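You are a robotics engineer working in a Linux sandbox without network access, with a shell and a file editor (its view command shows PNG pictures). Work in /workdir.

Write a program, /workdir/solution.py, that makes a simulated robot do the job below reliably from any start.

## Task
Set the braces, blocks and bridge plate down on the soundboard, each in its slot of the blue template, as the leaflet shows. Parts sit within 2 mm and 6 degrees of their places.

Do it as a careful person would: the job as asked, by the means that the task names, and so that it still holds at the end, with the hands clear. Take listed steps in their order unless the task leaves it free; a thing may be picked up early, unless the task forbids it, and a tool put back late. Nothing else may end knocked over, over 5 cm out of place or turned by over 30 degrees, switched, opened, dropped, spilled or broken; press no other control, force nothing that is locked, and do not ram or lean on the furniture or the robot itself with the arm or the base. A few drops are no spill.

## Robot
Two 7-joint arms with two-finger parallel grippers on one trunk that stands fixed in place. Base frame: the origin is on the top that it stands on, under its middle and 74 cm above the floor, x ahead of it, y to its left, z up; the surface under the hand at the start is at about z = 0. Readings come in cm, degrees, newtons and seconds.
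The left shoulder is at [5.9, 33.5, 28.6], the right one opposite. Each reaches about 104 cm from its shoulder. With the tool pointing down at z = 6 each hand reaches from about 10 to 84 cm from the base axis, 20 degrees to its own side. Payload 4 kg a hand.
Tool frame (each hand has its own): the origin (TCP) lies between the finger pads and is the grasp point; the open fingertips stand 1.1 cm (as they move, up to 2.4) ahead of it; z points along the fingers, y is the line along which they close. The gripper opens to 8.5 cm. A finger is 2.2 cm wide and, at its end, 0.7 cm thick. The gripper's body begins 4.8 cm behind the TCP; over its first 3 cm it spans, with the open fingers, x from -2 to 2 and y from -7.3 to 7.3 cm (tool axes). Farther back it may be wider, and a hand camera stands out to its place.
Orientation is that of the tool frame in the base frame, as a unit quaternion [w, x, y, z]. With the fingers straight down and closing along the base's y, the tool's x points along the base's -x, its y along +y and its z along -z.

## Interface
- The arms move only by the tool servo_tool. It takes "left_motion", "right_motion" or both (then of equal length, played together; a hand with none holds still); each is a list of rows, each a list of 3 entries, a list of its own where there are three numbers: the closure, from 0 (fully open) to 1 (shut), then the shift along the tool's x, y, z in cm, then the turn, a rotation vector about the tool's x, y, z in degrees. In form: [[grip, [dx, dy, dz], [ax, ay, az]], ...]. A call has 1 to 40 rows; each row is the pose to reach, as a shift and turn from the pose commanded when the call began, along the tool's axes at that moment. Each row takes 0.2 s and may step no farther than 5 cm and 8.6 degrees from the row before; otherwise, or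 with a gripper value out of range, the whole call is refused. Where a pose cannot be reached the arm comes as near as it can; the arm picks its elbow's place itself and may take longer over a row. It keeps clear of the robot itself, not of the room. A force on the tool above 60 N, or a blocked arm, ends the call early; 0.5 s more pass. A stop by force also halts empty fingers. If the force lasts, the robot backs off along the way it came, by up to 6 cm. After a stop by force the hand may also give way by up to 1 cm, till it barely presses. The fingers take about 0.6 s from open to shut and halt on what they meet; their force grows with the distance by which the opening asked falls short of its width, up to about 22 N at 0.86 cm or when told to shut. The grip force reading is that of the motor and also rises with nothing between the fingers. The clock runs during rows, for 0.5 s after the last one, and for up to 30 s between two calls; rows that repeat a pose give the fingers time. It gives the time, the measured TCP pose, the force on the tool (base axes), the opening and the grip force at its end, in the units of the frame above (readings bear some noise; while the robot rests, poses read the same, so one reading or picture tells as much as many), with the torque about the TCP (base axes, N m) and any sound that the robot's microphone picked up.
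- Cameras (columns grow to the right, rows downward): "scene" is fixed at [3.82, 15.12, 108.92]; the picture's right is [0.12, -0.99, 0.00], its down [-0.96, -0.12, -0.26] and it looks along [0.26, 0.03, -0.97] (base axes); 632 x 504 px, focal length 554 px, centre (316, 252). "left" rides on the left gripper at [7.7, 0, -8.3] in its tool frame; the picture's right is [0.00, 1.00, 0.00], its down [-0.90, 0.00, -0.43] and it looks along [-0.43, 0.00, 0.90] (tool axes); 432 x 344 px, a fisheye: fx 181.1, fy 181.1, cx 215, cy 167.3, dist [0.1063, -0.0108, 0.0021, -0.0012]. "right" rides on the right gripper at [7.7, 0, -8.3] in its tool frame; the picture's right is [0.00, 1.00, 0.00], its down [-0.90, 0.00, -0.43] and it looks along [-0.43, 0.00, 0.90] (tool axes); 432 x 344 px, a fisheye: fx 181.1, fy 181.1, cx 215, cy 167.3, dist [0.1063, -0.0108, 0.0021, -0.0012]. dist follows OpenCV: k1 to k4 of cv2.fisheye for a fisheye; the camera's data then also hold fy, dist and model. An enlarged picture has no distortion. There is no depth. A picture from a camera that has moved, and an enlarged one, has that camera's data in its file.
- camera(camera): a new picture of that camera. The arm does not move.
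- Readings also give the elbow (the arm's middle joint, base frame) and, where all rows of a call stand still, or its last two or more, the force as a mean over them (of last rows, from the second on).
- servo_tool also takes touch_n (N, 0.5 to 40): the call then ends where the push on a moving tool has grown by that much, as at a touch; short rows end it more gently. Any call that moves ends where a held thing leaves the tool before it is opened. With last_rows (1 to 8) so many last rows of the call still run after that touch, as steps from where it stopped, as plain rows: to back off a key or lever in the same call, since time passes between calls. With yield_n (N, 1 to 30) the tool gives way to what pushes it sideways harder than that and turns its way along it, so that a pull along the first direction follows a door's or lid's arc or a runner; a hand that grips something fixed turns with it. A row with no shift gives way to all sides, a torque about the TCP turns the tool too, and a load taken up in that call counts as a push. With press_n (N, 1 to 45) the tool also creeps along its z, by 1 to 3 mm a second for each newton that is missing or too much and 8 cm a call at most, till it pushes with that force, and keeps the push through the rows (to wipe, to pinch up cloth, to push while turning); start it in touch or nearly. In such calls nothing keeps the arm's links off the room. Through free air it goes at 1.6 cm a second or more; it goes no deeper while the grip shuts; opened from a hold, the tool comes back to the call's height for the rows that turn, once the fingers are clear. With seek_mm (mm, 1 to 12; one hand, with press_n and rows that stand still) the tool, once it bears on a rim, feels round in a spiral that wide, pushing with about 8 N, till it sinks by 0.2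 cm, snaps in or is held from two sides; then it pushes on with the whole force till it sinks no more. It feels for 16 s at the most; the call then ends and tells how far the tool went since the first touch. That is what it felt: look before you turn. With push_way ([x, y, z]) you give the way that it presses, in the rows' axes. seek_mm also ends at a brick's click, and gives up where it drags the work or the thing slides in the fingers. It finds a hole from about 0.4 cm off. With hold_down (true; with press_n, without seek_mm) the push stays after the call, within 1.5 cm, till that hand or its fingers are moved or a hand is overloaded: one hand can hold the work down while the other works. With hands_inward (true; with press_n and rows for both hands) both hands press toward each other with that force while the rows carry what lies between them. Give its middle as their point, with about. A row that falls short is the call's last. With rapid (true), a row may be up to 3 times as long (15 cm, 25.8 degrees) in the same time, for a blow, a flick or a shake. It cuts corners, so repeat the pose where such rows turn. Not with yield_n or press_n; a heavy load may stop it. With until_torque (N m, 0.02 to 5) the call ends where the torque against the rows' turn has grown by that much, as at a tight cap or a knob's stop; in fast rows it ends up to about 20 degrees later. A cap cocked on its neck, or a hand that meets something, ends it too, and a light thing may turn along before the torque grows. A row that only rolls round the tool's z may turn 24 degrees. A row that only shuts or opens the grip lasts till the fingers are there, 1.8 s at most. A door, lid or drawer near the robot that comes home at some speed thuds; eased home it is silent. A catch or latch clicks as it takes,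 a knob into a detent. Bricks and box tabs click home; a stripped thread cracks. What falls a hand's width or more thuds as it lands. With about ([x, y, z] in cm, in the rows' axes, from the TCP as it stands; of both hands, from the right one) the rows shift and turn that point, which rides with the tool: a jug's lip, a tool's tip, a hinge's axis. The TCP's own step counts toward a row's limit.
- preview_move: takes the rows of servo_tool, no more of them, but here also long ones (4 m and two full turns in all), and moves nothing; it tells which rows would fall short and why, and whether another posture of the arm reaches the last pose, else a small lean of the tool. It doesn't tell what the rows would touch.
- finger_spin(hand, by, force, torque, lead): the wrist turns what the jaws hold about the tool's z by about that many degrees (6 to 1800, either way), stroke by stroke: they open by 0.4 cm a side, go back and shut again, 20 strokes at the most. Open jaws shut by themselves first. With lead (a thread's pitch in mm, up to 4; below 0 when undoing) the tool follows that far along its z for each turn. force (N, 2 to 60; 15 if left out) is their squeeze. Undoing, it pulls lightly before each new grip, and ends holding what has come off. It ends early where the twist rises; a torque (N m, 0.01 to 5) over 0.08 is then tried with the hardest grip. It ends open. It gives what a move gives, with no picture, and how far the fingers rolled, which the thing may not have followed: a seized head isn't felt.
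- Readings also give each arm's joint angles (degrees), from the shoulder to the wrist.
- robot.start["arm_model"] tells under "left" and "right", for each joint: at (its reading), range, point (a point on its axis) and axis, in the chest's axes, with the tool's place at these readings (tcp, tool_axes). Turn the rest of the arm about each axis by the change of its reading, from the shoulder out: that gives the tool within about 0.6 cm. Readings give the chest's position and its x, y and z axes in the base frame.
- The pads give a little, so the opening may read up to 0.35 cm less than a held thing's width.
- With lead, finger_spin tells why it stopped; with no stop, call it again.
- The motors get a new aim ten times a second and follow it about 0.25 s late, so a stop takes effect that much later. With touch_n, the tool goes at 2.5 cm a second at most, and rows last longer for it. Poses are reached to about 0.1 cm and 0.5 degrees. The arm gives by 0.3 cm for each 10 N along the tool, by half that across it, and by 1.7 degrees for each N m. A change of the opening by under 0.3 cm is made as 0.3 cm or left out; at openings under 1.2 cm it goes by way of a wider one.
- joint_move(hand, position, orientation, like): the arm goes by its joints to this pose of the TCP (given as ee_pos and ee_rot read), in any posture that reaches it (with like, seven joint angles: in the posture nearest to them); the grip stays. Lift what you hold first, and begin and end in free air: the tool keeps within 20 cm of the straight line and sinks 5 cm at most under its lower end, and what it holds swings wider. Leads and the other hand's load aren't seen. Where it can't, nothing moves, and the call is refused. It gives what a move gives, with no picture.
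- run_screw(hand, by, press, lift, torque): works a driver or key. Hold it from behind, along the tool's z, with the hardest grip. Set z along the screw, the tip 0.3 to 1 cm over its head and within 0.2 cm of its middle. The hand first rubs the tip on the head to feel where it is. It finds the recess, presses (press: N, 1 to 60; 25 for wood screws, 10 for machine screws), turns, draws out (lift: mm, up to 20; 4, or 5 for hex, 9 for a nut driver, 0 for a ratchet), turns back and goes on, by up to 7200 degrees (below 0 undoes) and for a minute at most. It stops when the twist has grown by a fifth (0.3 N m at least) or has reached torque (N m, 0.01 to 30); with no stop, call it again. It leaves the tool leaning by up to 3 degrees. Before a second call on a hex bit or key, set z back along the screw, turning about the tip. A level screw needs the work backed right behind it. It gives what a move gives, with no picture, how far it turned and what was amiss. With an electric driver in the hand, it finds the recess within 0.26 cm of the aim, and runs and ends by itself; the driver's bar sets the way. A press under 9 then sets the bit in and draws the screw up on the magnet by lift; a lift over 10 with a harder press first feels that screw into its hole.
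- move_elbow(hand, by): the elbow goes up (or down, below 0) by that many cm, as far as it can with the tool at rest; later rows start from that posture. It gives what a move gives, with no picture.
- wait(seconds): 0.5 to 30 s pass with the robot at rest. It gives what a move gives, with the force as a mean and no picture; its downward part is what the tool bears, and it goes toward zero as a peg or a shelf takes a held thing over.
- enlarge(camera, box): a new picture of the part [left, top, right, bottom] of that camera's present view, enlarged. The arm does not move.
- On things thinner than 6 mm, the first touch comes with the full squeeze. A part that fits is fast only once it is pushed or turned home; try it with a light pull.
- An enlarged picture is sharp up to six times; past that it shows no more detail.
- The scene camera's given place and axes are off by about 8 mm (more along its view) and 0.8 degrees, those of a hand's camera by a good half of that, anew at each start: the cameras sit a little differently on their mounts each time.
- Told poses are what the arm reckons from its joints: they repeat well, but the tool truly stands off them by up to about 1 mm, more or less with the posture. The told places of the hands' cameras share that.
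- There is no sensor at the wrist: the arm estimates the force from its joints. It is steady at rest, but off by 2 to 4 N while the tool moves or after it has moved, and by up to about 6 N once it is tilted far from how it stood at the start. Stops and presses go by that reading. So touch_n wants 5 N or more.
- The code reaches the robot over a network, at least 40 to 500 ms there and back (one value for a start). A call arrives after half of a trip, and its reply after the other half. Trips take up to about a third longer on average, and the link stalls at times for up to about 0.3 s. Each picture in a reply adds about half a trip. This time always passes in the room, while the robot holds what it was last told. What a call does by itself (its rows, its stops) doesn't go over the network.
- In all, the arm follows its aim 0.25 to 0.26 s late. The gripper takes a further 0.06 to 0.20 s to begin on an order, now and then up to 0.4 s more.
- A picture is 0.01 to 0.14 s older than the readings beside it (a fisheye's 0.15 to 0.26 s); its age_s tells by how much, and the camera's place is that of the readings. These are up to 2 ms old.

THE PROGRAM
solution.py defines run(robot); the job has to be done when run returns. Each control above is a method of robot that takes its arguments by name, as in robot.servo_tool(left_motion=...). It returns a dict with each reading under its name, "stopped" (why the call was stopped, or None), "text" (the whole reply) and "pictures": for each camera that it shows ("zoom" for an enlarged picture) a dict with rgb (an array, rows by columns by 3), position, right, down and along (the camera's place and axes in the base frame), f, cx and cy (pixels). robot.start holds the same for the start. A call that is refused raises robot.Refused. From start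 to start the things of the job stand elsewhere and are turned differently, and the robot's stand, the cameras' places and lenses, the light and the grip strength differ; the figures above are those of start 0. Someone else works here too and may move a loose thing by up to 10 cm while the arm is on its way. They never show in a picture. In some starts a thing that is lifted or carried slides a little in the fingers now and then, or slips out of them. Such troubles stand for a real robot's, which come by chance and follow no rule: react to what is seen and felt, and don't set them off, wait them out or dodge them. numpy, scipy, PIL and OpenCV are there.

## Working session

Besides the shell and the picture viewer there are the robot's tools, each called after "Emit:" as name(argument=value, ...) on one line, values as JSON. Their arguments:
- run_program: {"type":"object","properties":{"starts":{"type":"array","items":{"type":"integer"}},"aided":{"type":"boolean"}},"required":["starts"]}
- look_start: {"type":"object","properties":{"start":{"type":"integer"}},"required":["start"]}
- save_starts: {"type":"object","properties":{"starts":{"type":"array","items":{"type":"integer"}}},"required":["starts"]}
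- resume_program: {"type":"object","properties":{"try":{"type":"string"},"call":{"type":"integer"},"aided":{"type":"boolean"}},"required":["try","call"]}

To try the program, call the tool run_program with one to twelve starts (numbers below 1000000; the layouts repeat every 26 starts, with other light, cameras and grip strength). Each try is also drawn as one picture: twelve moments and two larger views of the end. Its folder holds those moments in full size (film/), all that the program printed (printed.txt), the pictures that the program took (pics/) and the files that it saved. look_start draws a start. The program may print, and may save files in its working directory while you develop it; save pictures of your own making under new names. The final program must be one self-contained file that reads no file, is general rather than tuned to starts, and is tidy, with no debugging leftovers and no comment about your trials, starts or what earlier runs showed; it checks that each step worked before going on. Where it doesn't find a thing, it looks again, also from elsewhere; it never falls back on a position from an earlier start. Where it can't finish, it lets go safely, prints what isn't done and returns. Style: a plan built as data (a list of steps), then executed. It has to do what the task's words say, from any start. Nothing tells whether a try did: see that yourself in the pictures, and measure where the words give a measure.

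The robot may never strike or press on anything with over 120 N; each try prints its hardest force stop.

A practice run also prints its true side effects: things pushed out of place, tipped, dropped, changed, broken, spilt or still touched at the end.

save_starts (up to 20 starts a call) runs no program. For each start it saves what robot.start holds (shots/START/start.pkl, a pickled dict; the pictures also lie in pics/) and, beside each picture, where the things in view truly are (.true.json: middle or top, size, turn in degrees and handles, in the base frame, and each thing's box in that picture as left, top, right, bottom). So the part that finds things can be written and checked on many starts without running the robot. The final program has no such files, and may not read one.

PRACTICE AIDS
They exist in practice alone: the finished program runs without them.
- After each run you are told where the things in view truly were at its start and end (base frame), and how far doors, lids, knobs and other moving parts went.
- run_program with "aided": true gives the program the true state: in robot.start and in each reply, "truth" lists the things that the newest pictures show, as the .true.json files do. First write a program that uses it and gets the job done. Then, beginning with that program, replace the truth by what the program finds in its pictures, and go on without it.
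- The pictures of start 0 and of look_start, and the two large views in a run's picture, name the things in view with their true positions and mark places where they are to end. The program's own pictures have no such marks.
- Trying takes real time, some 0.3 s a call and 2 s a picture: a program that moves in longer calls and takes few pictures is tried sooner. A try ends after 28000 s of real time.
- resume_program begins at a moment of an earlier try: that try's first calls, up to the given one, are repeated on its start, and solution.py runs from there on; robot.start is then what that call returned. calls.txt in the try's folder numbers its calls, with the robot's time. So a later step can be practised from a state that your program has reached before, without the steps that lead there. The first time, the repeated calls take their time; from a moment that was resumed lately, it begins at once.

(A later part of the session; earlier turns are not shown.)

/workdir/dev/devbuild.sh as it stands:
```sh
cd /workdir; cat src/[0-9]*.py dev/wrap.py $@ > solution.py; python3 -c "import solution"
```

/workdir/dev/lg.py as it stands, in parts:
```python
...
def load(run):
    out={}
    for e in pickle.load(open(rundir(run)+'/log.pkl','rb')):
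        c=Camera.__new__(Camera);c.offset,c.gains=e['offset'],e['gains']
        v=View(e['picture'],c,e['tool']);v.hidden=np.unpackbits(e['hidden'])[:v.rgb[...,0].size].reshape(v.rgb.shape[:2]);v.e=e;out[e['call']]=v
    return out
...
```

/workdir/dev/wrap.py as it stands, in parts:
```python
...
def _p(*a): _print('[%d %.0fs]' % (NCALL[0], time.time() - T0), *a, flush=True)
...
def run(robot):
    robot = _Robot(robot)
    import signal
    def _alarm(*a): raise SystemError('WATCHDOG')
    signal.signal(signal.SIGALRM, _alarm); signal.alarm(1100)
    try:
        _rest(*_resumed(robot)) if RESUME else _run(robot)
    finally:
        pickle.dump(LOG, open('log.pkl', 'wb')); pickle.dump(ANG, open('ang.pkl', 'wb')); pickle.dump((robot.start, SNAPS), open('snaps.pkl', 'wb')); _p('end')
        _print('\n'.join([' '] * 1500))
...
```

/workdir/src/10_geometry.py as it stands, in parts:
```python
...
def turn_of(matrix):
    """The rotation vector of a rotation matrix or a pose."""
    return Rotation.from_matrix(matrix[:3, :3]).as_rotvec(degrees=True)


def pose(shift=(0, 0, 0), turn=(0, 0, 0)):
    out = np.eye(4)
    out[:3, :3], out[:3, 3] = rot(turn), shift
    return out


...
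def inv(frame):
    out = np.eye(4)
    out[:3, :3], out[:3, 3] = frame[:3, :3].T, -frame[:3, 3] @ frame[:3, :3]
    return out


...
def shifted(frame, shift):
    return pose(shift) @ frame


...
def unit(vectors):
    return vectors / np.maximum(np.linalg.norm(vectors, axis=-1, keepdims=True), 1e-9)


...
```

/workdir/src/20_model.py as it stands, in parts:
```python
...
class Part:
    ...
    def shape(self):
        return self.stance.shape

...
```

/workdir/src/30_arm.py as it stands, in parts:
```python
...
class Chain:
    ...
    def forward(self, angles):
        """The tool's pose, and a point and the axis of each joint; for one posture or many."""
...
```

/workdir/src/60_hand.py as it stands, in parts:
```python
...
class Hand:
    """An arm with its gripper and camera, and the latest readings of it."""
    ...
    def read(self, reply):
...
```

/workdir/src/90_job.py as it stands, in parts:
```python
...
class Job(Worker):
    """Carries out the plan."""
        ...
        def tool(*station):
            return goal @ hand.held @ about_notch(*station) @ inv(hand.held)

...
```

```bash
cd /workdir; sed -i 's/signal.alarm(1100)/signal.alarm(1900)/' dev/wrap.py; cat > /tmp/x7.py <<'E'
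# drop bench
_rng = [None]; _due = [None]; _dropped = Counter()
def _drop(hand, way):
    asked = hand.asked; rows = []
    for k in range(1, 5):
        goal = shifted(hand.aim, way * k) @ pose(turn=(_rng[0].normal(0, 2), 0, 0))
        st = inv(hand.aim) @ goal
        rows.append([1 if k < 2 else 1 - (hand.span + 0.5) / 8.5, st[:3, 3].tolist(), turn_of(st).tolist()])
    _p('BENCH DROP', hand.load.shape.name, hand.tool[:3, 3])
    hand.robot.servo_tool(**{hand.name + '_motion': rows})
    r = hand.robot.servo_tool(**{hand.name + '_motion': [[1, [0, 0, 0], [0, 0, 0]]]})
    try: hand.read(r)
    finally: hand.aim = hand.tool
_take0 = Job.take
def _take(self, hand, part, grasp):
    if _rng[0] is None: _rng[0] = np.random.default_rng(int(abs(hand.robot.start['pictures']['left']['rgb'].sum())))
    _take0(self, hand, part, grasp); _due[0] = None
    n = len(self.room.seated)
    if _rng[0].random() < 0.5 and not _dropped[n]:
        _dropped[n] += 1
        if _rng[0].random() < 0.3: _drop(hand, np.array((0, 0, 1.5)))
        else: _due[0] = _rng[0].uniform(0.15, 1)
Job.take = _take
_swing0 = Hand.swing
def _swing(self, angles, goal, leg=50):
    if self.load is not None and _due[0]:
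        f, _due[0] = _due[0], None
        mid = self.angles + f * (angles - self.angles); a = self.chain.forward(mid)[0]; b = self.chain.forward(self.angles + (f - 0.1) * (angles - self.angles))[0]
        _swing0(self, mid, a)
        _drop(self, unit((a - b)[:3, 3] * (1, 1, 0)) * _rng[0].uniform(0.3, 1.2))
    return _swing0(self, angles, goal, leg)
Hand.swing = _swing
E
sh dev/devbuild.sh /tmp/x7.py
```

```text
(no output)
```

Emit:
run_program(starts=[17,18,19,20], aided=true)

```text
start 17: the program ran to its end; ended at 1430 s after 971 calls; force stops 0; side effects: none; picture: runs/031_start17/film.png
truly, at the start (base frame, cm): wide cross brace middle [38.2, 37.1, 0.8], turned 1.0 degrees; slim cross brace middle [37.2, 32.7, 0.8], turned -5.0 degrees; transverse bar middle [43.6, 27.2, 0.9], turned -2.0 degrees; long tone bar middle [42.1, 24.1, 0.7], turned 2.0 degrees; short tone bar middle [27.1, 47.0, 0.7], turned -12.0 degrees; short brace middle [5.7, 24.9, 0.7], turned -135.0 degrees; short brace middle [20.6, 39.9, 0.7], turned 70.0 degrees; short brace middle [25.2, 27.1, 0.7], turned 146.0 degrees; short brace middle [55.7, 29.8, 0.7], turned -77.0 degrees; short brace middle [29.5, 22.5, 0.7], turned 78.0 degrees; short brace middle [27.1, 40.1, 0.7], turned -12.0 degrees; neck block middle [9.8, 42.3, 2.5], turned -94.0 degrees; tail block middle [43.5, 20.0, 2.5], turned 68.0 degrees; bridge plate middle [39.7, 42.3, 1.1], turned -90.0 degrees; leaflet middle [62.5, 3.5, 13.3], turned -92.0 degrees; plate rest middle [39.7, 42.3, 0.4], turned -90.0 degrees
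truly, at the end (base frame, cm): wide cross brace middle [38.2, 37.1, 0.8], turned 1.0 degrees; slim cross brace middle [37.2, 32.7, 0.8], turned -5.0 degrees; transverse bar middle [43.6, 27.2, 0.9], turned -2.0 degrees; long tone bar middle [42.1, 24.1, 0.7], turned 2.0 degrees; short tone bar middle [27.1, 47.0, 0.7], turned -12.0 degrees; short brace middle [31.6, -9.2, 2.1], turned 90.0 degrees; short brace middle [43.0, 3.6, 2.2], turned 100.0 degrees; short brace middle [39.9, -9.2, 2.1], turned 90.0 degrees; short brace middle [41.3, 9.6, 2.2], turned -21.0 degrees; short brace middle [41.6, -5.4, 2.5], turned 88.0 degrees; short brace middle [41.7, 0.9, 2.1], turned -45.0 degrees; neck block middle [9.8, 42.3, 2.5], turned -94.0 degrees; tail block middle [43.5, 20.0, 2.5], turned 68.0 degrees; bridge plate middle [35.7, 4.2, 1.7], turned -90.0 degrees

start 18: the program crashed; ended at 1668 s after 962 calls; force stops 0; side effects: none; picture: runs/031_start18/film.png
truly, at the start (base frame, cm): wide cross brace middle [39.7, 27.0, 0.8], turned 0.0 degrees; slim cross brace middle [31.1, 37.1, 0.8], turned -175.0 degrees; transverse bar middle [42.9, 14.9, 0.9], turned -159.0 degrees; long tone bar middle [34.0, 21.8, 0.7], turned -170.0 degrees; short tone bar middle [18.7, 13.9, 0.7], turned 156.0 degrees; short brace middle [51.0, 7.7, 0.7], turned -33.0 degrees; short brace middle [49.4, 39.8, 0.7], turned 135.0 degrees; short brace middle [30.3, 15.0, 0.7], turned 151.0 degrees; short brace middle [55.0, 31.0, 0.7], turned -98.0 degrees; short brace middle [19.1, 27.1, 0.7], turned -75.0 degrees; short brace middle [27.4, 11.1, 0.7], turned 2.0 degrees; neck block middle [12.4, 25.7, 2.5], turned 70.0 degrees; tail block middle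 [28.2, 30.3, 2.5], turned 97.0 degrees; bridge plate middle [39.3, 31.4, 1.1], turned -77.0 degrees; leaflet middle [64.1, 2.3, 13.3], turned -90.0 degrees
truly, at the end (base frame, cm): wide cross brace middle [39.7, 27.0, 0.8], turned 0.0 degrees; slim cross brace middle [31.1, 37.1, 0.8], turned -175.0 degrees; transverse bar middle [16.9, 3.1, 0.9], turned 90.0 degrees; long tone bar middle [34.0, 21.8, 0.7], turned -170.0 degrees; short tone bar middle [18.7, 13.9, 0.7], turned 156.0 degrees; short brace middle [39.9, -19.3, 2.1], turned -90.0 degrees; short brace middle [44.4, -6.5, 2.1], turned -45.0 degrees; short brace middle [31.5, -19.2, 2.1], turned 90.0 degrees; short brace middle [60.4, 30.1, 0.3], turned -97.0 degrees; short brace middle [41.6, -9.2, 2.1], turned -45.0 degrees; short brace middle [33.5, -9.3, 2.2], turned -72.0 degrees; neck block middle [12.4, 25.7, 2.5], turned 70.0 degrees; tail block middle [28.2, 30.3, 2.5], turned 97.0 degrees; bridge plate middle [35.7, -5.8, 1.7], turned -90.0 degrees; black coil middle [23.9, -38.2, 0.7], turned -90.0 degrees; cream coil middle [29.5, -38.2, 0.7], turned -90.0 degrees
e 2193, in run
    _rest(*_resumed(robot)) if RESUME else _run(robot)
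                                           ~~~~^^^^^^^
  File "solution.py", line 2095, in run
    job.persist(job.work, 3 * ATTEMPTS)
    ~~~~~~~~~~~^^^^^^^^^^^^^^^^^^^^^^^^
  File "solution.py", line 2047, in persist
    if action():
       ~~~~~~^^
  File "solution.py", line 2080, in work
    return not all(self.do(step) for step in self.undone()) or self.inspect()
               ~~~^^^^^^^^^^^^^^^^^^^^^^^^^^^^^^^^^^^^^^^^^
  File "solution.py", line 2080, in <genexpr>
    return not all(self.do(step) for step in self.undone()) or self.inspect()
                   ~~~~~~~^^^^^^
  File "solution.py", line 2109, in new
    r = old(*a, **k)
  File "solution.py", line 2070, in do
    if self.search(lambda: step.shape.size[0] not in self.missing()):
       ~~~~~~~~~~~^^^^^^^^^^^^^^^^^^^^^^^^^^^^^^^^^^^^^^^^^^^^^^^^^^
  File "solution.py", line 1675, in search
    self.examine(spot, eyes if repeats[np.argmin(costs)] else [])
    ~~~~~~~~~~~~^^^^^^^^^^^^^^^^^^^^^^^^^^^^^^^^^^^^^^^^^^^^^^^^^
  File "solution.py", line 2109, in new
    r = old(*a, **k)
  File "solution.py", line 1650, in examine
    hand = self.face(spot, sorted(offsets, key=crowding)[:7])
  File "solution.py", line 1564, in face
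    if self.travel(hand, angles):
       ~~~~~~~~~~~^^^^^^^^^^^^^^
  File "solution.py", line 1530, in travel
    if all(hand.swing(stop, goal if stop is angles else hand.chain.forward(stop)[0]) for stop in stops):
       ~~~^^^^^^^^^^^^^^^^^^^^^^^^^^^^^^^^^^^^^^^^^^^^^^^^^^^^^^^^^^^^^^^^^^^^^^^^^^^^^^^^^^^^^^^^^^^^^
  File "solution.py", line 1530, in <genexpr>
    if all(hand.swing(stop, goal if stop is angles else hand.chain.forward(stop)[0]) for stop in stops):
           ~~~~~~~~~~^^^^^^^^^^^^^^^^^^^^^^^^^^^^^^^^^^^^^^^^^^^^^^^^^^^^^^^^^^^^^^^
  File "solution.py", line 2230, in _swing
    return _swing0(self, angles, goal, leg)
  File "solution.py", line 1172, in swing
    reply = self.robot.joint_move(
        hand=self.name, position=aim[:3, 3].tolist(), like=like.tolist(),
        orientation=np.roll(Rotation.from_matrix(aim[:3, :3]).as_quat(), 1).tolist())
  File "solution.py", line 2132, in f
    _p('REFUSED', n, e, k.get('hand'), np.array(k.get('like', 0)), 'from', np.array(self.last[k.get('hand', 'left') + '_joint angles']))
                                                                                    ~~~~~~~~~^^^^^^^^^^^^^^^^^^^^^^^^^^^^^^^^^^^^^^^^^
KeyError: 'right_joint angles'

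start 19: the program ran to its end; ended at 471 s after 317 calls; force stops 0; side effects: none; picture: runs/031_start19/film.png
truly, at the start (base frame, cm): wide cross brace middle [36.8, 26.6, 0.8], turned -1.0 degrees; slim cross brace middle [39.4, 22.6, 0.8], turned 3.0 degrees; transverse bar middle [43.9, 19.3, 0.9], turned 0.0 degrees; long tone bar middle [44.3, 15.2, 0.7], turned -2.0 degrees; short tone bar middle [27.7, 35.7, 0.7], turned -26.0 degrees; short brace middle [21.8, 22.6, 0.7], turned -57.0 degrees; short brace middle [26.6, 17.6, 0.7], turned -17.0 degrees; short brace middle [53.0, 37.3, 0.7], turned -134.0 degrees; short brace middle [40.2, 38.2, 0.7], turned -66.0 degrees; short brace middle [17.4, 8.0, 0.7], turned 53.0 degrees; short brace middle [40.1, 8.6, 0.7], turned -167.0 degrees; neck block middle [22.6, 30.2, 2.5], turned 91.0 degrees; tail block middle [15.9, 28.9, 2.5], turned 0.0 degrees; bridge plate middle [43.0, 32.3, 1.1], turned -78.0 degrees; plate rest middle [43.0, 32.3, 0.4], turned -78.0 degrees; leaflet middle [63.1, -1.6, 13.3], turned -90.0 degrees
truly, at the end (base frame, cm): wide cross brace middle [35.1, 11.9, 0.8], turned -180.0 degrees; slim cross brace middle [39.4, 22.6, 0.8], turned 3.0 degrees; transverse bar middle [43.9, 19.3, 0.9], turned 0.0 degrees; long tone bar middle [44.3, 15.2, 0.7], turned -2.0 degrees; short tone bar middle [27.7, 35.7, 0.7], turned -26.0 degrees; short brace middle [21.8, 22.6, 0.7], turned -57.0 degrees; short brace middle [26.6, 17.6, 0.7], turned -17.0 degrees; short brace middle [53.0, 37.3, 0.7], turned -134.0 degrees; short brace middle [32.1, 29.9, 0.7], turned -150.0 degrees; short brace middle [17.4, 8.0, 0.7], turned 53.0 degrees; short brace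 middle [40.1, 8.6, 0.7], turned -167.0 degrees; neck block middle [22.6, 30.2, 2.5], turned 91.0 degrees; tail block middle [15.9, 28.9, 2.5], turned 0.0 degrees; bridge plate middle [43.6, 30.9, 1.1], turned -64.0 degrees

start 20: the program ran to its end; ended at 957 s after 647 calls; force stops 0; side effects: none; picture: runs/031_start20/film.png
truly, at the start (base frame, cm): wide cross brace middle [32.8, 26.8, 0.8], turned 1.0 degrees; slim cross brace middle [36.7, 22.4, 0.8], turned 4.0 degrees; transverse bar middle [45.5, 18.4, 0.9], turned -4.0 degrees; long tone bar middle [45.1, 15.5, 0.7], turned 0.0 degrees; short tone bar middle [22.8, 40.5, 0.7], turned 173.0 degrees; short brace middle [26.1, 32.0, 0.7], turned 8.0 degrees; short brace middle [42.6, 10.0, 0.7], turned -165.0 degrees; short brace middle [20.2, 17.4, 0.7], turned -46.0 degrees; short brace middle [49.6, 10.4, 0.7], turned 157.0 degrees; short brace middle [29.1, 14.2, 0.7], turned -161.0 degrees; short brace middle [34.8, 14.7, 0.7], turned 161.0 degrees; neck block middle [13.4, 5.7, 2.5], turned -139.0 degrees; tail block middle [50.7, 31.9, 2.5], turned 59.0 degrees; bridge plate middle [36.2, 34.9, 1.1], turned -91.0 degrees; plate rest middle [36.2, 34.9, 0.4], turned -91.0 degrees; leaflet middle [64.9, 3.5, 13.3], turned -90.0 degrees
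truly, at the end (base frame, cm): wide cross brace middle [34.1, -9.6, 2.2], turned -45.0 degrees; slim cross brace middle [37.3, -9.6, 2.2], turned -135.0 degrees; transverse bar middle [35.7, -22.1, 2.3], turned 0.0 degrees; long tone bar middle [36.2, -1.5, 2.2], turned 11.0 degrees; short tone bar middle [34.4, 1.3, 2.2], turned 11.0 degrees; short brace middle [27.0, -6.5, 2.1], turned -135.0 degrees; short brace middle [39.9, -19.3, 2.1], turned 90.0 degrees; short brace middle [29.7, -9.1, 2.1], turned -135.0 degrees; short brace middle [41.7, -9.2, 2.1], turned 135.0 degrees; short brace middle [31.5, -19.3, 2.1], turned 90.0 degrees; short brace middle [44.4, -6.5, 2.1], turned 135.0 degrees; neck block middle [35.7, -25.3, 4.0], turned 90.0 degrees; tail block middle [35.7, 4.6, 4.0], turned 90.0 degrees; bridge plate middle [35.7, -5.8, 1.7], turned -90.0 degrees
```

```bash
cd /workdir; ls; ls runs | tail -20; wc -l src/*; cat dev/s.sh dev/l.sh dev/devbuild.sh dev/build.sh; cat dev/wrap.py; cat /tmp/x7.py
```

```text
dev
pics
runs
shots
solution.py
src
start0
024_start7
024_start9
025_start15
025_start2
025_start3
025_start7
026_start10
026_start11
026_start12
026_start13
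026_start14
026_start16
027_start13
028_start10
029_start16
030_start16
031_start17
031_start18
031_start19
031_start20
   125 src/10_geometry.py
   194 src/20_model.py
   143 src/30_arm.py
   232 src/40_vision.py
   213 src/45_parts.py
   175 src/50_room.py
   142 src/60_hand.py
   256 src/70_grasp.py
   232 src/80_worker.py
   386 src/90_job.py
  2098 total
# short log: dev/s.sh RUN [from] [to] [width]
awk -v a=${2:-0} -v b=${3:-99999} '{c=substr($1,2)+0} c>=a&&c<=b' /workdir/runs/$1/printed.txt | grep -v "again \[\|took\|the force on the tool changed\|template \[\|^ *$\|held \[\|insert True\|examined\|calibrated.*True\|\] take\|STEP\|seated? \[np.True_\]\|seated? \[np.True_, np.True_\]\|   near\|notch \[" | sed 's/servo_tool//; s/STOP stopped in row//; s/; the commanded pose.*//; s/np\.//g; s/{.press_n.*hand)/SEEK/' | cut -c1-${4:-125}
# long log: dev/l.sh RUN from to [width]
awk -v a=$2 -v b=$3 '{c=substr($1,2)+0} c>=a&&c<=b' /workdir/runs/$1/printed.txt | grep -v "^ *$\|template \[" | sed 's/servo_tool//; s/STOP stopped in row//; s/; the commanded pose.*//; s/np\.//g; s/: the force on the tool changed.*//' | cut -c1-${4:-130}
cd /workdir; cat src/[0-9]*.py dev/wrap.py $@ > solution.py; python3 -c "import solution"
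cd /workdir; cat src/[0-9]*.py > solution.py


# ======== development wrapper
import pickle, time, traceback, os
np.set_printoptions(precision=2, suppress=True, linewidth=220)
LOG = []; ANG = []; T0 = time.time(); NCALL = [0]
def _wrap(cls, name, after=None, before=None):
    old = getattr(cls, name) if not isinstance(cls, dict) else cls[name]
    def new(*a, **k):
        if before: before(*a, **k)
        r = old(*a, **k)
        if after: after(r, *a, **k)
        return r
    if isinstance(cls, dict): cls[name] = new
    else: setattr(cls, name, new)
_print = print
def _p(*a): _print('[%d %.0fs]' % (NCALL[0], time.time() - T0), *a, flush=True)
print = _p
def _d(f): return '%s %.1f' % (f[:3, 3], heading(f[:2, 0]))
def _pd(p): return '%s%s %s' % (p.shape.name, '' if p.stance.standing else ' FALLEN%d' % stances_of(p.shape).index(p.stance), _d(p.foot))
def _e(a, b):
    e = inv(a) @ b
    return '%s mm %s deg' % (np.round(e[:3, 3] * 10, 1), np.round(turn_of(e), 2))
def _pack(p): return (p.shape.name, p.frame, stances_of(p.shape).index(p.stance), p.foot, p.facing_known)
class _Robot:
    def __init__(self, r): self.r, self.start, self.Refused, self.last = r, r.start, r.Refused, r.start
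    def __getattr__(self, n):
        def f(**k):
            NCALL[0] += 1
            try:
                self.last = out = getattr(self.r, n)(**k)
            except self.Refused as e:
                NCALL[0] -= 1
                _p('REFUSED', n, e, k.get('hand'), np.array(k.get('like', 0)), 'from', np.array(self.last[k.get('hand', 'left') + '_joint angles']))
                raise
            ANG.append((NCALL[0], n, {a: out.get(a) for a in ('left_joint angles', 'right_joint angles', 'left_elbow', 'right_elbow', 'stopped')}, k.get('like'), k.get('hand')))
            if out.get('stopped') or 'seek_mm' in k: _p('   ', n, {a: b for a, b in k.items() if 'motion' not in a and a not in ('like', 'orientation', 'push_way', 'position')}, 'STOP', str(out.get('stopped'))[:90])
            return out
        return f
def _look(v, self, hand, points):
    v.call = NCALL[0]
    LOG.append(dict(call=NCALL[0], hand=hand.name, picture=v.picture, tool=hand.tool, opening=hand.opening, hidden=np.packbits(v.hidden), offset=hand.camera.offset, gains=hand.camera.gains,
                    template=self.room.template, load=hand.load and hand.load.shape.name, held=hand.held, truth=hand.robot.last.get('truth'), rests=self.room.rests, angles=hand.angles,
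                    loose=[_pack(p) for p in self.room.loose], seated=[PLAN.index(s) for s in self.room.seated]))
_wrap(Worker, 'look', _look)
_wrap(Worker, 'calibrate', lambda r, s, h, t: _p('calibrated', h.name, h in s.able, h.camera.offset[:3, 3], turn_of(h.camera.offset), _d(s.room.template), len(s.room.loose)))
_wrap(Worker, 'find_notch', lambda r, s, p: _p('notch', [_pd(q) for q in s.room.loose if q.facing_known]))
_wrap(Worker, 'examine', lambda r, s, spot, e: _p('   examined', spot[:2], len(s.room.loose), [float(k) for k in s.missing()]))
_wrap(Worker, 'discover', lambda r, s, p, d: r and SNAPS and _p('   discovered', _pd(r), '%.2f' % p.match(r)))
_B = [None]
_wrap(Worker, 'confirm', lambda r, s, v, p: _p('   again', _e(_B[0], p.foot)), lambda s, v, p: _B.__setitem__(0, p.foot))
_wrap(Job, 'take', lambda r, s, h, p, g: _p('   took w=%.2f' % h.opening), lambda s, h, p, g: _p('take', _pd(p), h.name, 'cost %.1f' % g.cost, 'lean', np.round(np.degrees(np.arcsin((p.stance.frame @ g.tool)[:2, 2]))), 'x %.1f' % g.tool[0, 3], 'open %.1f' % h.asked))
_wrap(Job, 'set_down', None, lambda s, h, r: _p('set down', _pd(r.part)))
_wrap(Job, 'judge', lambda r, s, v, st: len(st) > 1 and _p('   overview', ''.join('?' if x is None else '+' if x else '-' for x in r)))
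_wrap(Job, 'verdicts', lambda r, *a: _p('   seated?', r))
def _snap(job, step):
    room = job.room
    SNAPS[NCALL[0]] = dict(step=PLAN.index(step), template=room.template, rests=room.rests, bare=room.bare.copy(), able=[h.name for h in job.able],
        loose=[_pack(p) for p in room.loose], seated=[PLAN.index(s) for s in room.seated],
        hands={h.name: (h.camera.offset, h.asked, h.aim) for h in job.hands})
    _p('STEP', PLAN.index(step), step.shape.name, len(room.loose))
SNAPS = {}
_wrap(Job, 'do', None, _snap)
_wrap(globals(), 'fit_held', lambda r, v, f, *a: _p('   held', None if r is None else _e(f, r)))
_wrap(globals(), 'fit_template', lambda r, v, f, *a: _p('   template', None if r is None else _e(f, r)))
_wrap(Job, 'insert', lambda r, s, h, g: _p('   insert', r, _e(g, h.tool), 'dz %.1f' % (10 * (h.tool[2, 3] - g[2, 3])), h.force))
_wrap(Trouble, '__init__', lambda r, s, why, near=None: near is not None and _p('   near', near))
_run = run
RESUME = None
def _restore(job, sn):
    room = job.room; SH = {s.shape.name: s.shape for s in PLAN}
    for h in job.hands:
        h.camera.offset, h.asked, h.aim = sn['hands'][h.name]
    room.template, room.rests, room.bare = sn['template'], sn['rests'], sn['bare']
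    room.walls = Walls([h.overview for h in job.hands], room.template)
    job.able = [h for h in job.hands if h.name in sn['able']]
    room.loose = [Part(stances_of(SH[n])[k], foot, known) for n, f, k, foot, known in sn['loose']]
    room.seated = {PLAN[k]: Part(standing(PLAN[k].shape), room.template @ PLAN[k].seat) for k in sn['seated']}
def _resumed(robot):
    d, call = RESUME
    first, snaps = pickle.load(open(d + '/snaps.pkl', 'rb')); sn = snaps[call]; now = robot.start
    robot.start = first; job = Job(robot); NCALL[0] = call
    for h in job.hands: h.read(now)
    _restore(job, sn)
    return job, sn['step']
def _rest(job, k):
    job.persist(job.work, 40)
    job.persist(job.withdraw, 4)
def run(robot):
    robot = _Robot(robot)
    import signal
    def _alarm(*a): raise SystemError('WATCHDOG')
    signal.signal(signal.SIGALRM, _alarm); signal.alarm(1900)
    try:
        _rest(*_resumed(robot)) if RESUME else _run(robot)
    finally:
        pickle.dump(LOG, open('log.pkl', 'wb')); pickle.dump(ANG, open('ang.pkl', 'wb')); pickle.dump((robot.start, SNAPS), open('snaps.pkl', 'wb')); _p('end')
        _print('\n'.join([' '] * 1500))
_wrap(Job, 'hand_over', None, lambda s, g, give, r: _p('hand over at', give.tool[:3, 3], 'taker cost %.1f w %.1f' % (r.grasp.cost, r.grasp.width)))
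_wrap(Hand, 'grip', lambda r, h, w: r or _p('   grip missed: %.2f for %.2f' % (h.opening, w)))
_wrap(Job, 'rub', None, lambda s, h, r, sh: _p('rub', h.name, r.tool[:3, 3], sh[-1]))
# drop bench
_rng = [None]; _due = [None]; _dropped = Counter()
def _drop(hand, way):
    asked = hand.asked; rows = []
    for k in range(1, 5):
        goal = shifted(hand.aim, way * k) @ pose(turn=(_rng[0].normal(0, 2), 0, 0))
        st = inv(hand.aim) @ goal
        rows.append([1 if k < 2 else 1 - (hand.span + 0.5) / 8.5, st[:3, 3].tolist(), turn_of(st).tolist()])
    _p('BENCH DROP', hand.load.shape.name, hand.tool[:3, 3])
    hand.robot.servo_tool(**{hand.name + '_motion': rows})
    r = hand.robot.servo_tool(**{hand.name + '_motion': [[1, [0, 0, 0], [0, 0, 0]]]})
    try: hand.read(r)
    finally: hand.aim = hand.tool
_take0 = Job.take
def _take(self, hand, part, grasp):
    if _rng[0] is None: _rng[0] = np.random.default_rng(int(abs(hand.robot.start['pictures']['left']['rgb'].sum())))
    _take0(self, hand, part, grasp); _due[0] = None
    n = len(self.room.seated)
    if _rng[0].random() < 0.5 and not _dropped[n]:
        _dropped[n] += 1
        if _rng[0].random() < 0.3: _drop(hand, np.array((0, 0, 1.5)))
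        else: _due[0] = _rng[0].uniform(0.15, 1)
Job.take = _take
_swing0 = Hand.swing
def _swing(self, angles, goal, leg=50):
    if self.load is not None and _due[0]:
        f, _due[0] = _due[0], None
        mid = self.angles + f * (angles - self.angles); a = self.chain.forward(mid)[0]; b = self.chain.forward(self.angles + (f - 0.1) * (angles - self.angles))[0]
        _swing0(self, mid, a)
        _drop(self, unit((a - b)[:3, 3] * (1, 1, 0)) * _rng[0].uniform(0.3, 1.2))
    return _swing0(self, angles, goal, leg)
Hand.swing = _swing
```

```bash
cd /workdir; cat src/10_* src/20_* src/30_*
```

```text
"""Braces a guitar soundboard: every part goes into its slot of the blue template.

Lengths are in cm, angles in degrees; a pose is a 4 x 4 matrix in the base frame.
The hand cameras are calibrated on the template, the parts are found by colour and
measured by their edges, and each one is lined up with its slot as the camera sees both.
"""
import contextlib
import copy
import functools
import itertools
from collections import Counter
from dataclasses import dataclass, replace

import cv2
import numpy as np
from scipy.interpolate import CubicSpline
from scipy.spatial.distance import cdist
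from scipy.spatial.transform import Rotation


# ---------------------------------------------------------------- geometry

def rot(turn):
    """The rotation matrix of a rotation vector."""
    return cv2.Rodrigues(np.radians(np.asarray(turn, float)))[0]


def turn_of(matrix):
    """The rotation vector of a rotation matrix or a pose."""
    return Rotation.from_matrix(matrix[:3, :3]).as_rotvec(degrees=True)


def pose(shift=(0, 0, 0), turn=(0, 0, 0)):
    out = np.eye(4)
    out[:3, :3], out[:3, 3] = rot(turn), shift
    return out


def flat(x, y, z, yaw):
    return pose((x, y, z), (0, 0, yaw))


def from_axes(origin, axes):
    out = np.eye(4)
    out[:3, :3], out[:3, 3] = Rotation.from_matrix(np.transpose(axes)).as_matrix(), origin
    return out


def inv(frame):
    out = np.eye(4)
    out[:3, :3], out[:3, 3] = frame[:3, :3].T, -frame[:3, 3] @ frame[:3, :3]
    return out


def move(frame, points):
    return np.asarray(points) @ frame[:3, :3].T + frame[:3, 3]


def local(frame, points):
    return (np.asarray(points) - frame[:3, 3]) @ frame[:3, :3]


def shifted(frame, shift):
    return pose(shift) @ frame


def raised(frame, by):
    return shifted(frame, (0, 0, by))


def between(a, b, share):
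    """The pose that far along the straight way from a to b."""
    step = inv(a) @ b
    return a @ pose(step[:3, 3] * share, turn_of(step) * share)


def heading(vector):
    return np.degrees(np.arctan2(vector[1], vector[0]))


def wrap(angle, period=360):
    return (angle + period / 2) % period - period / 2


def unit(vectors):
    return vectors / np.maximum(np.linalg.norm(vectors, axis=-1, keepdims=True), 1e-9)


def gap_between(a, b):
    """How far two poses are apart: distance and angle."""
    return np.linalg.norm(a[:3, 3] - b[:3, 3]), np.linalg.norm(turn_of(inv(a) @ b))


def tangents(loop):
    return unit(np.roll(loop, -1, axis=0) - np.roll(loop, 1, axis=0))


def along_sides(polygon, spacing, margin):
    """Points on the sides of a closed polygon, clear of its corners, and the sides' directions."""
    points, ways = [], []
    for a, b in zip(polygon, np.roll(polygon, -1, axis=0)):
        length = np.linalg.norm(b - a)
        if length > 2 * margin:
            runs = np.linspace(margin, length - margin, max(3, int(length / spacing)))
            points += [a + unit(b - a) * run for run in runs]
            ways += [unit(b - a)] * len(runs)
    return np.array(points), np.array(ways)


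def robust_fit(errors, start, spread, scale, rounds=4):
    """Gauss-Newton on errors(x), with outliers weighed down and a prior of `spread` about zero."""
    x = np.array(start, float)
    first = errors(x)
    slopes = np.array([(errors(x + 1e-4 * step) - first) / 1e-4 for step in np.eye(len(x))]).T
    prior = np.diag(1 / np.square(spread))
    for _ in range(rounds):
        miss = errors(x)
        weight = 1 / (scale ** 2 + miss ** 2)
        x -= np.linalg.solve(slopes.T @ (slopes * weight[:, None]) + prior,
                             slopes.T @ (weight * miss) + prior @ x)
    return x


POINTING_DOWN = pose(turn=(0, 180, 0))
HALF_TURN = pose(turn=(0, 0, 180))


# ---------------------------------------------------------------- the parts and the template

BOARD_TOP = 1.2
TEMPLATE_TOP = 1.85
SLOT_DEPTH = 0.4
SLOT_PLAY = 0.05
NOTCH_X = 2.26
REST_SIZE = (4.4, 3.2, 0.8)


@dataclass(eq=False)
class Shape:
    """A kind of part. Its frame lies in the middle of the underside, with x along it and z up."""
    name: str
    corners: np.ndarray      # the first four go round the underside
    pale: bool               # spruce, or else a dark wood
    tip_height: float        # where the fingertips take it, over the underside
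    reversible: bool = True  # fits its slot either way round
    notch_z: float = 0       # the height of the middle of its notch, which lies at NOTCH_X

    def size(self):
        return np.ptp(self.corners, axis=0)

    def edge_points(self):
        return np.vstack([along_sides(ring, 1.0, 0)[0] for ring in (self.corners[:4], self.corners[-4:])])


def rectangle(length, width, z):
    return np.array([(x * length / 2, y * width / 2, z) for x, y in ((-1, -1), (1, -1), (1, 1), (-1, 1))])


def cuboid(length, width, height):
    return np.vstack([rectangle(length, width, 0), rectangle(length, width, height)])


def brace(name, length, width, height, notch_z=0):
    ridge = rectangle(length - 2 * min(0.22 * length, 3.5), width, height)
    return Shape(name, np.vstack([cuboid(length, width, 0.6), ridge]), True, 0.6, not notch_z, notch_z)


PLATE = Shape("bridge plate", np.array([(x, y, z) for z in (0, 0.5) for x, y in
                                        ((-2.8, -1.2), (2.8, -1.2), (5.2, 1.2), (-5.2, 1.2))]),
              pale=False, tip_height=0.12, reversible=False)
SHORT_BRACE = brace("short brace", 3.4, 0.6, 1.3)
WIDE_BRACE = brace("wide cross brace", 23.8, 0.9, 1.5, notch_z=1.1)
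SLIM_BRACE = brace("slim cross brace", 23.8, 0.7, 1.5, notch_z=0.35)
LONG_TONE_BAR = brace("long tone bar", 13.26, 0.6, 1.4)
SHORT_TONE_BAR = brace("short tone bar", 10.0, 0.6, 1.4)
TRANSVERSE_BAR = brace("transverse bar", 15.6, 0.9, 1.7)
TAIL_BLOCK = Shape("tail block", cuboid(3.8, 1.4, 5), pale=False, tip_height=2.2)
NECK_BLOCK = Shape("neck block", cuboid(4.6, 2.6, 5), pale=False, tip_height=2.2)


@dataclass(eq=False)
class Step:
    """A part and its slot. The template's frame lies on top at the crossing, x toward the neck."""
    shape: Shape
    x: float
    y: float
    yaw: float

    @property
    def seat(self):
        return flat(self.x, self.y, -SLOT_DEPTH, self.yaw)

    @property
    def rim(self):
        corners = self.shape.corners[:4]
        ahead, behind = (unit(np.roll(corners, by, axis=0) - corners) for by in (-1, 1))
        outward = -(ahead + behind) / np.cross(ahead, behind)[:, 2:]
        return move(raised(self.seat, SLOT_DEPTH), corners + SLOT_PLAY * outward)


# In the order of the leaflet.
PLAN = [
    Step(PLATE, -5.407, 0, 90),
    Step(SHORT_BRACE, 8.06, 4.16, 0),
    Step(SHORT_BRACE, 8.06, -4.16, 0),
    Step(SHORT_BRACE, -2.024, 5.99, 45),
    Step(SHORT_BRACE, -4.726, 8.694, 45),
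    Step(SHORT_BRACE, -2.024, -5.99, -45),
    Step(SHORT_BRACE, -4.726, -8.694, -45),
    Step(WIDE_BRACE, -1.6, -1.6, 45),
    Step(SLIM_BRACE, -1.6, 1.6, -45),
    Step(LONG_TONE_BAR, -9.71, 0.5, 101.31),
    Step(SHORT_TONE_BAR, -12.51, -1.3, 101.53),
    Step(TRANSVERSE_BAR, 10.915, 0, 90),
    Step(TAIL_BLOCK, -15.815, 0, 90),
    Step(NECK_BLOCK, 14.12, 0, 90),
]

BOARD_CORNERS = cuboid(37, 28, BOARD_TOP) - (0.5, 0, TEMPLATE_TOP)
HALF_OUTLINE = [(16.3, 0), (16.04, 4.18), (14.13, 8.11), (9.36, 9.51), (3.91, 8.44), (-0.29, 9.32),
                (-3.97, 11.41), (-7.17, 12.47), (-10.8, 12.33), (-14.56, 10.15), (-16.89, 5.51), (-17.51, 0)]


def template_outline():
    """Clockwise, so that the blue lies to the right of it, as of the slots' rims."""
    knots = [(x, -y, 0) for x, y in HALF_OUTLINE] + [(x, y, 0) for x, y in HALF_OUTLINE[-2::-1]]
    curve = CubicSpline(np.linspace(0, 1, len(knots)), knots, bc_type="periodic")
    return curve(np.linspace(0, 1, 480, endpoint=False))


OUTLINE = template_outline()
SOUNDHOLE = np.array([move(flat(5.91, 0, 0, angle), (3.1, 0, 0)) for angle in range(0, 360, 8)])


def template_edges():
    """Points on the edges of the blue, and the edges' directions."""
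    runs = [along_sides(step.rim, 0.22, 0.18) for step in PLAN]
    runs += [(curve, tangents(curve)) for curve in (OUTLINE, SOUNDHOLE)]
    points, ways = (np.vstack(column) for column in zip(*runs))
    off_crossing = np.linalg.norm(points, axis=1) > 0.9
    return points[off_crossing], ways[off_crossing]


TEMPLATE_EDGES = template_edges()


class Area:
    """A level surface at the height `top`, drawn from polygons in the template's frame."""

    def __init__(self, top, filled, cleared=()):
        outside = np.ones((801, 801), np.uint8)
        for polygons, value in (([filled], 0), (cleared, 1)):
            for polygon in polygons:
                cv2.fillPoly(outside, [(polygon[:, :2] * 20 + 400).round().astype(np.int32)], value)
        self.top, self.distances = top, cv2.distanceTransform(outside, cv2.DIST_L2, 5) / 20

    def distance(self, points):
        """How far the points are from it, seen from above."""
        mapped = points[..., :2].clip(-20, 20)
        columns, rows = np.moveaxis((mapped * 20 + 400).round().astype(int), -1, 0)
        return self.distances[rows, columns] + abs(points[..., :2] - mapped).max(axis=-1)

    def under(self, points):
        return self.distance(points) == 0


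BLUE = Area(TEMPLATE_TOP, OUTLINE, [SOUNDHOLE] + [step.rim for step in PLAN])
SOUNDBOARD = Area(TEMPLATE_TOP, OUTLINE + np.cross((0, 0, 0.4), tangents(OUTLINE)), [SOUNDHOLE])
BOARD = Area(BOARD_TOP, BOARD_CORNERS[:4])


@dataclass(eq=False)
class Stance:
    """A way in which a shape can lie on a level surface."""
    shape: Shape
    frame: np.ndarray  # of the part, over the middle of the face that it lies on
    standing: bool

    def size(self):
        return np.ptp(move(self.frame, self.shape.corners), axis=0)


@functools.cache
def stances_of(shape):
    """Standing first, then fallen."""
    length, width, height = shape.size
    fallen = [pose((0, height / 2, width / 2), (90, 0, 0)), pose((-height / 2, 0, length / 2), (0, 90, 0))]
    return [Stance(shape, pose(), True)] + [Stance(shape, frame, False)
                                            for frame in fallen[:0 if shape is PLATE else 1 if shape.pale else 2]]


def standing(shape):
    return stances_of(shape)[0]


@dataclass(eq=False)
class Part:
    stance: Stance
    foot: np.ndarray            # the middle of the face that it lies on
    facing_known: bool = False  # of a cross brace: its notch has been seen

    @property
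    def shape(self):
        return self.stance.shape

    @property
    def frame(self):
        return self.foot @ self.stance.frame

    @property
    def corners(self):
        return move(self.frame, self.shape.corners)

    @property
    def middle(self):
        return move(self.foot, (0, 0, self.stance.size[2] / 2))


# ---------------------------------------------------------------- the robot's shape

FULL_OPENING = 8.5
PAD_WIDTH = 2.2
LENS = np.array((7.7, 0, -8.3))
LENS_AXIS = np.array((-0.43, 0, 0.9))
PARKING = np.array((0, -20, 0, 75, 0, 90, 0.0))  # high over its own foot, out of the other arm's way


def tip_reach(opening):
    """How far the fingertips stand ahead of the TCP: they swing on a parallel linkage."""
    return np.sqrt(5.715 ** 2 - (opening / 2 - 0.49) ** 2) - 3.265


def beads(a, b, radius, spacing=None):
    """Spheres (x, y, z, radius) along a line."""
    count = int(np.linalg.norm(np.subtract(b, a)) / (spacing or radius * 0.7)) + 2
    return np.c_[np.linspace(a, b, count), np.full(count, radius)]


def as_spheres(points):
    points = np.reshape(points, (-1, 3))
    return np.c_[points, np.zeros(len(points))]


def placed(frames, spheres):
    """The spheres, riding on one pose or on each of many."""
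    centres = spheres[:, :3] @ np.swapaxes(frames[..., :3, :3], -1, -2) + frames[..., None, :3, 3]
    return np.concatenate([centres, np.broadcast_to(spheres[:, 3:], centres[..., :1].shape)], axis=-1)


def lowest(spheres):
    return (spheres[:, 2] - spheres[:, 3]).min()


@functools.cache
def hand_shape(opening):
    """Spheres that fill the gripper and its cameras, in the tool frame."""
    half, tip = opening / 2, tip_reach(opening)
    swing = np.arcsin(3.76 / 5.715) - np.arcsin((half - 0.49) / 5.715) - np.radians(6.8)
    knuckle = (3.06 + 3.17 * np.cos(swing), -8.35 + 3.17 * np.sin(swing))
    joint = (half + 2.55, tip - 5.1)
    finger = [beads((-1.05, half + out, tip - up), (1.05, half + out, tip - up), 0.05, 0.6)
              for up in (0.05, 0.6, 1.2, 1.8) for out in (0.05, 0.68 + 0.3 * up)]
    for x in (-0.6, 0.6):
        finger += [beads((x, half + 0.8, tip - 2.6), (x, *joint), 0.8, 0.8),
                   beads((x, *joint), (x, *knuckle), 0.85, 0.8),
                   beads((x, *knuckle), (x, 3.06, -8.35), 0.8, 1.2),
                   beads((2 * x, half + 0.8, tip - 3.6), (2 * x, 1.3, -7.7), 0.8, 1.5)]
    finger = np.vstack(finger)
    return np.vstack([finger, finger * (1, -1, 1, 1),
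                      beads((0, -1.8, -6.8), (0, 1.8, -6.8), 2.0),
                      beads((0, 0, -10.5), (0, 0, -17), 4.0),
                      beads((5.3, -2.8, -15.1), (5.3, 2.8, -15.1), 2.1),
                      beads((4.0, 0, -11.5), (7.0, 0, -10.5), 1.2),
                      [(8.7, 0, -10, 2.3)]])


def loaded_hand(opening, shape, held):
    """The spheres of the gripper, and points along the edges of the part that it holds at the pose `held`."""
    return np.vstack([hand_shape(round(opening, 1)), as_spheres(move(held, shape.edge_points))])


HAND_ROUGHLY = np.array([(0, 0, -1, 4.5), (0, -4, -6, 4), (0, 4, -6, 4), (2, 0, -14, 6.5), (8, 0, -10, 3)])
CAMERA_POST = np.vstack([beads((0, 0, 0), (0, 0, 8), 5.2, 2), beads((0, 0, 12), (-22, 0, 100), 3.0, 3),
                         beads((-10, -1.5, 12), (6.6, -1.5, 12), 1.8, 2), beads((-10, 1.5, 12), (6.6, 1.5, 12), 1.8, 2)])


class Chain:
    """The joints of one arm."""

    def __init__(self, model, chest):
        self.zero = np.array(model["at"], float)
        self.points = move(chest, model["point"])
        self.axes = unit(np.array(model["axis"]) @ chest[:3, :3].T)
        self.tool = chest @ from_axes(model["tcp"], model["tool_axes"])
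        self.range = np.array(model["range"], float)
        self.handy_range = (np.maximum(self.range[:, 0] + 3, (-180, -60, -120, 30, -120, -20, -180)),
                            self.range[:, 1] - 3)
        self.shoulder = np.r_[self.points[0, :2], self.points[1, 2]]
        self.upper, self.fore = (np.linalg.norm(self.points[a] - self.points[a + 2]) for a in (1, 3))
        self.hand = np.linalg.norm(self.tool[:3, 3] - self.points[5])
        foot = self.shoulder * (1, 1, 0)
        self.column = np.vstack([beads(foot, foot + (0, 0, 17), 4.8, 1.7),
                                 beads(foot - (1.5, 0, 0), foot - (1.5, 0, -9), 4.2, 3),
                                 beads(foot + (0, 0, 21), self.shoulder, 6.0)])

    def forward(self, angles):
        """The tool's pose, and a point and the axis of each joint; for one posture or many."""
        turns = np.subtract(angles, self.zero)[..., None] * self.axes
        links = np.zeros(turns.shape[:-1] + (4, 4))
        links[..., :3, :3] = Rotation.from_rotvec(turns.reshape(-1, 3), True).as_matrix().reshape(turns.shape + (3,))
        links[..., :3, 3] = self.points - (links[..., :3, :3] @ self.points[..., None])[..., 0]
        links[..., 3, 3] = 1
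        for joint in range(1, 7):
            links[..., joint, :, :] = links[..., joint - 1, :, :] @ links[..., joint, :, :]
        points = (links[..., :3, :3] @ self.points[..., None])[..., 0] + links[..., :3, 3]
        return links[..., 6, :, :] @ self.tool, points, (links[..., :3, :3] @ self.axes[..., None])[..., 0]

    def slack(self, angles):
        """The least distance of a joint from the end of its range."""
        return min((angles - self.range[:, 0]).min(), (self.range[:, 1] - angles).min())

    def follow(self, goal, angles):
        """The posture next to `angles`, with the same swivel, that puts the tool at `goal`; or None."""
        angles, free = np.array(angles, float), [0, 1, 3, 4, 5, 6]
        for _ in range(15):
            tool, points, axes = self.forward(angles)
            miss = np.r_[goal[:3, 3] - tool[:3, 3], np.radians(turn_of(goal @ inv(tool))) * 30]
            if np.linalg.norm(miss) < 0.03:
                return angles
            slopes = np.c_[np.cross(axes, tool[:3, 3] - points), axes * 30].T[:, free]
            step = np.degrees(slopes.T @ np.linalg.solve(slopes @ slopes.T + np.eye(6), miss))
            angles[free] += step * min(1, 30 / abs(step).max())
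        return None

    def posture(self, goal, swivel=0):
        """An elbow-up posture for `goal`, well within the joints' ranges; or None."""
        reach = goal[:3, 3] - self.hand * goal[:3, 2] - self.shoulder
        span = np.linalg.norm(reach)
        cosine = (span ** 2 - self.upper ** 2 - self.fore ** 2) / (2 * self.upper * self.fore)
        if not np.cos(np.radians(self.range[3, 1] - 2)) < cosine < 0.96:
            return None
        bend = np.degrees(np.arccos(cosine))
        lift = np.degrees(np.arcsin(reach[2] / span) + np.arccos(
            (span ** 2 + self.upper ** 2 - self.fore ** 2) / (2 * span * self.upper)))
        angles = np.array([heading(reach) * self.axes[0, 2], 90 - lift, swivel, bend, 0, 90 + lift - bend, 0])
        tool, _, axes = self.forward(angles)
        angles[6] = heading((inv(tool) @ goal)[:2, 0]) * np.sign(axes[6] @ tool[:3, 2])
        angles = self.follow(goal, angles)
        return None if angles is None or self.slack(wrap(angles)) < 3 else wrap(angles)

    def body(self, angles, riding):
        """Spheres of the upper arm, forearm and wrist, and of what rides on the tool, for each posture."""
        tools, points, _ = self.forward(np.atleast_2d(angles))
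        links = []
        for a, b, shares, radius in ((1, 3, np.linspace(0.5, 1, 5), 6.3), (3, 5, np.linspace(0, 1, 8), 5.0),
                                     (5, 6, np.linspace(0, 1, 7), 4.3)):
            centres = points[:, a, None] + shares[:, None] * (points[:, b] - points[:, a])[:, None]
            links.append(np.dstack([centres, np.full(centres.shape[:2], radius)]))
        return np.concatenate(links + [placed(tools, riding)], axis=1)
```

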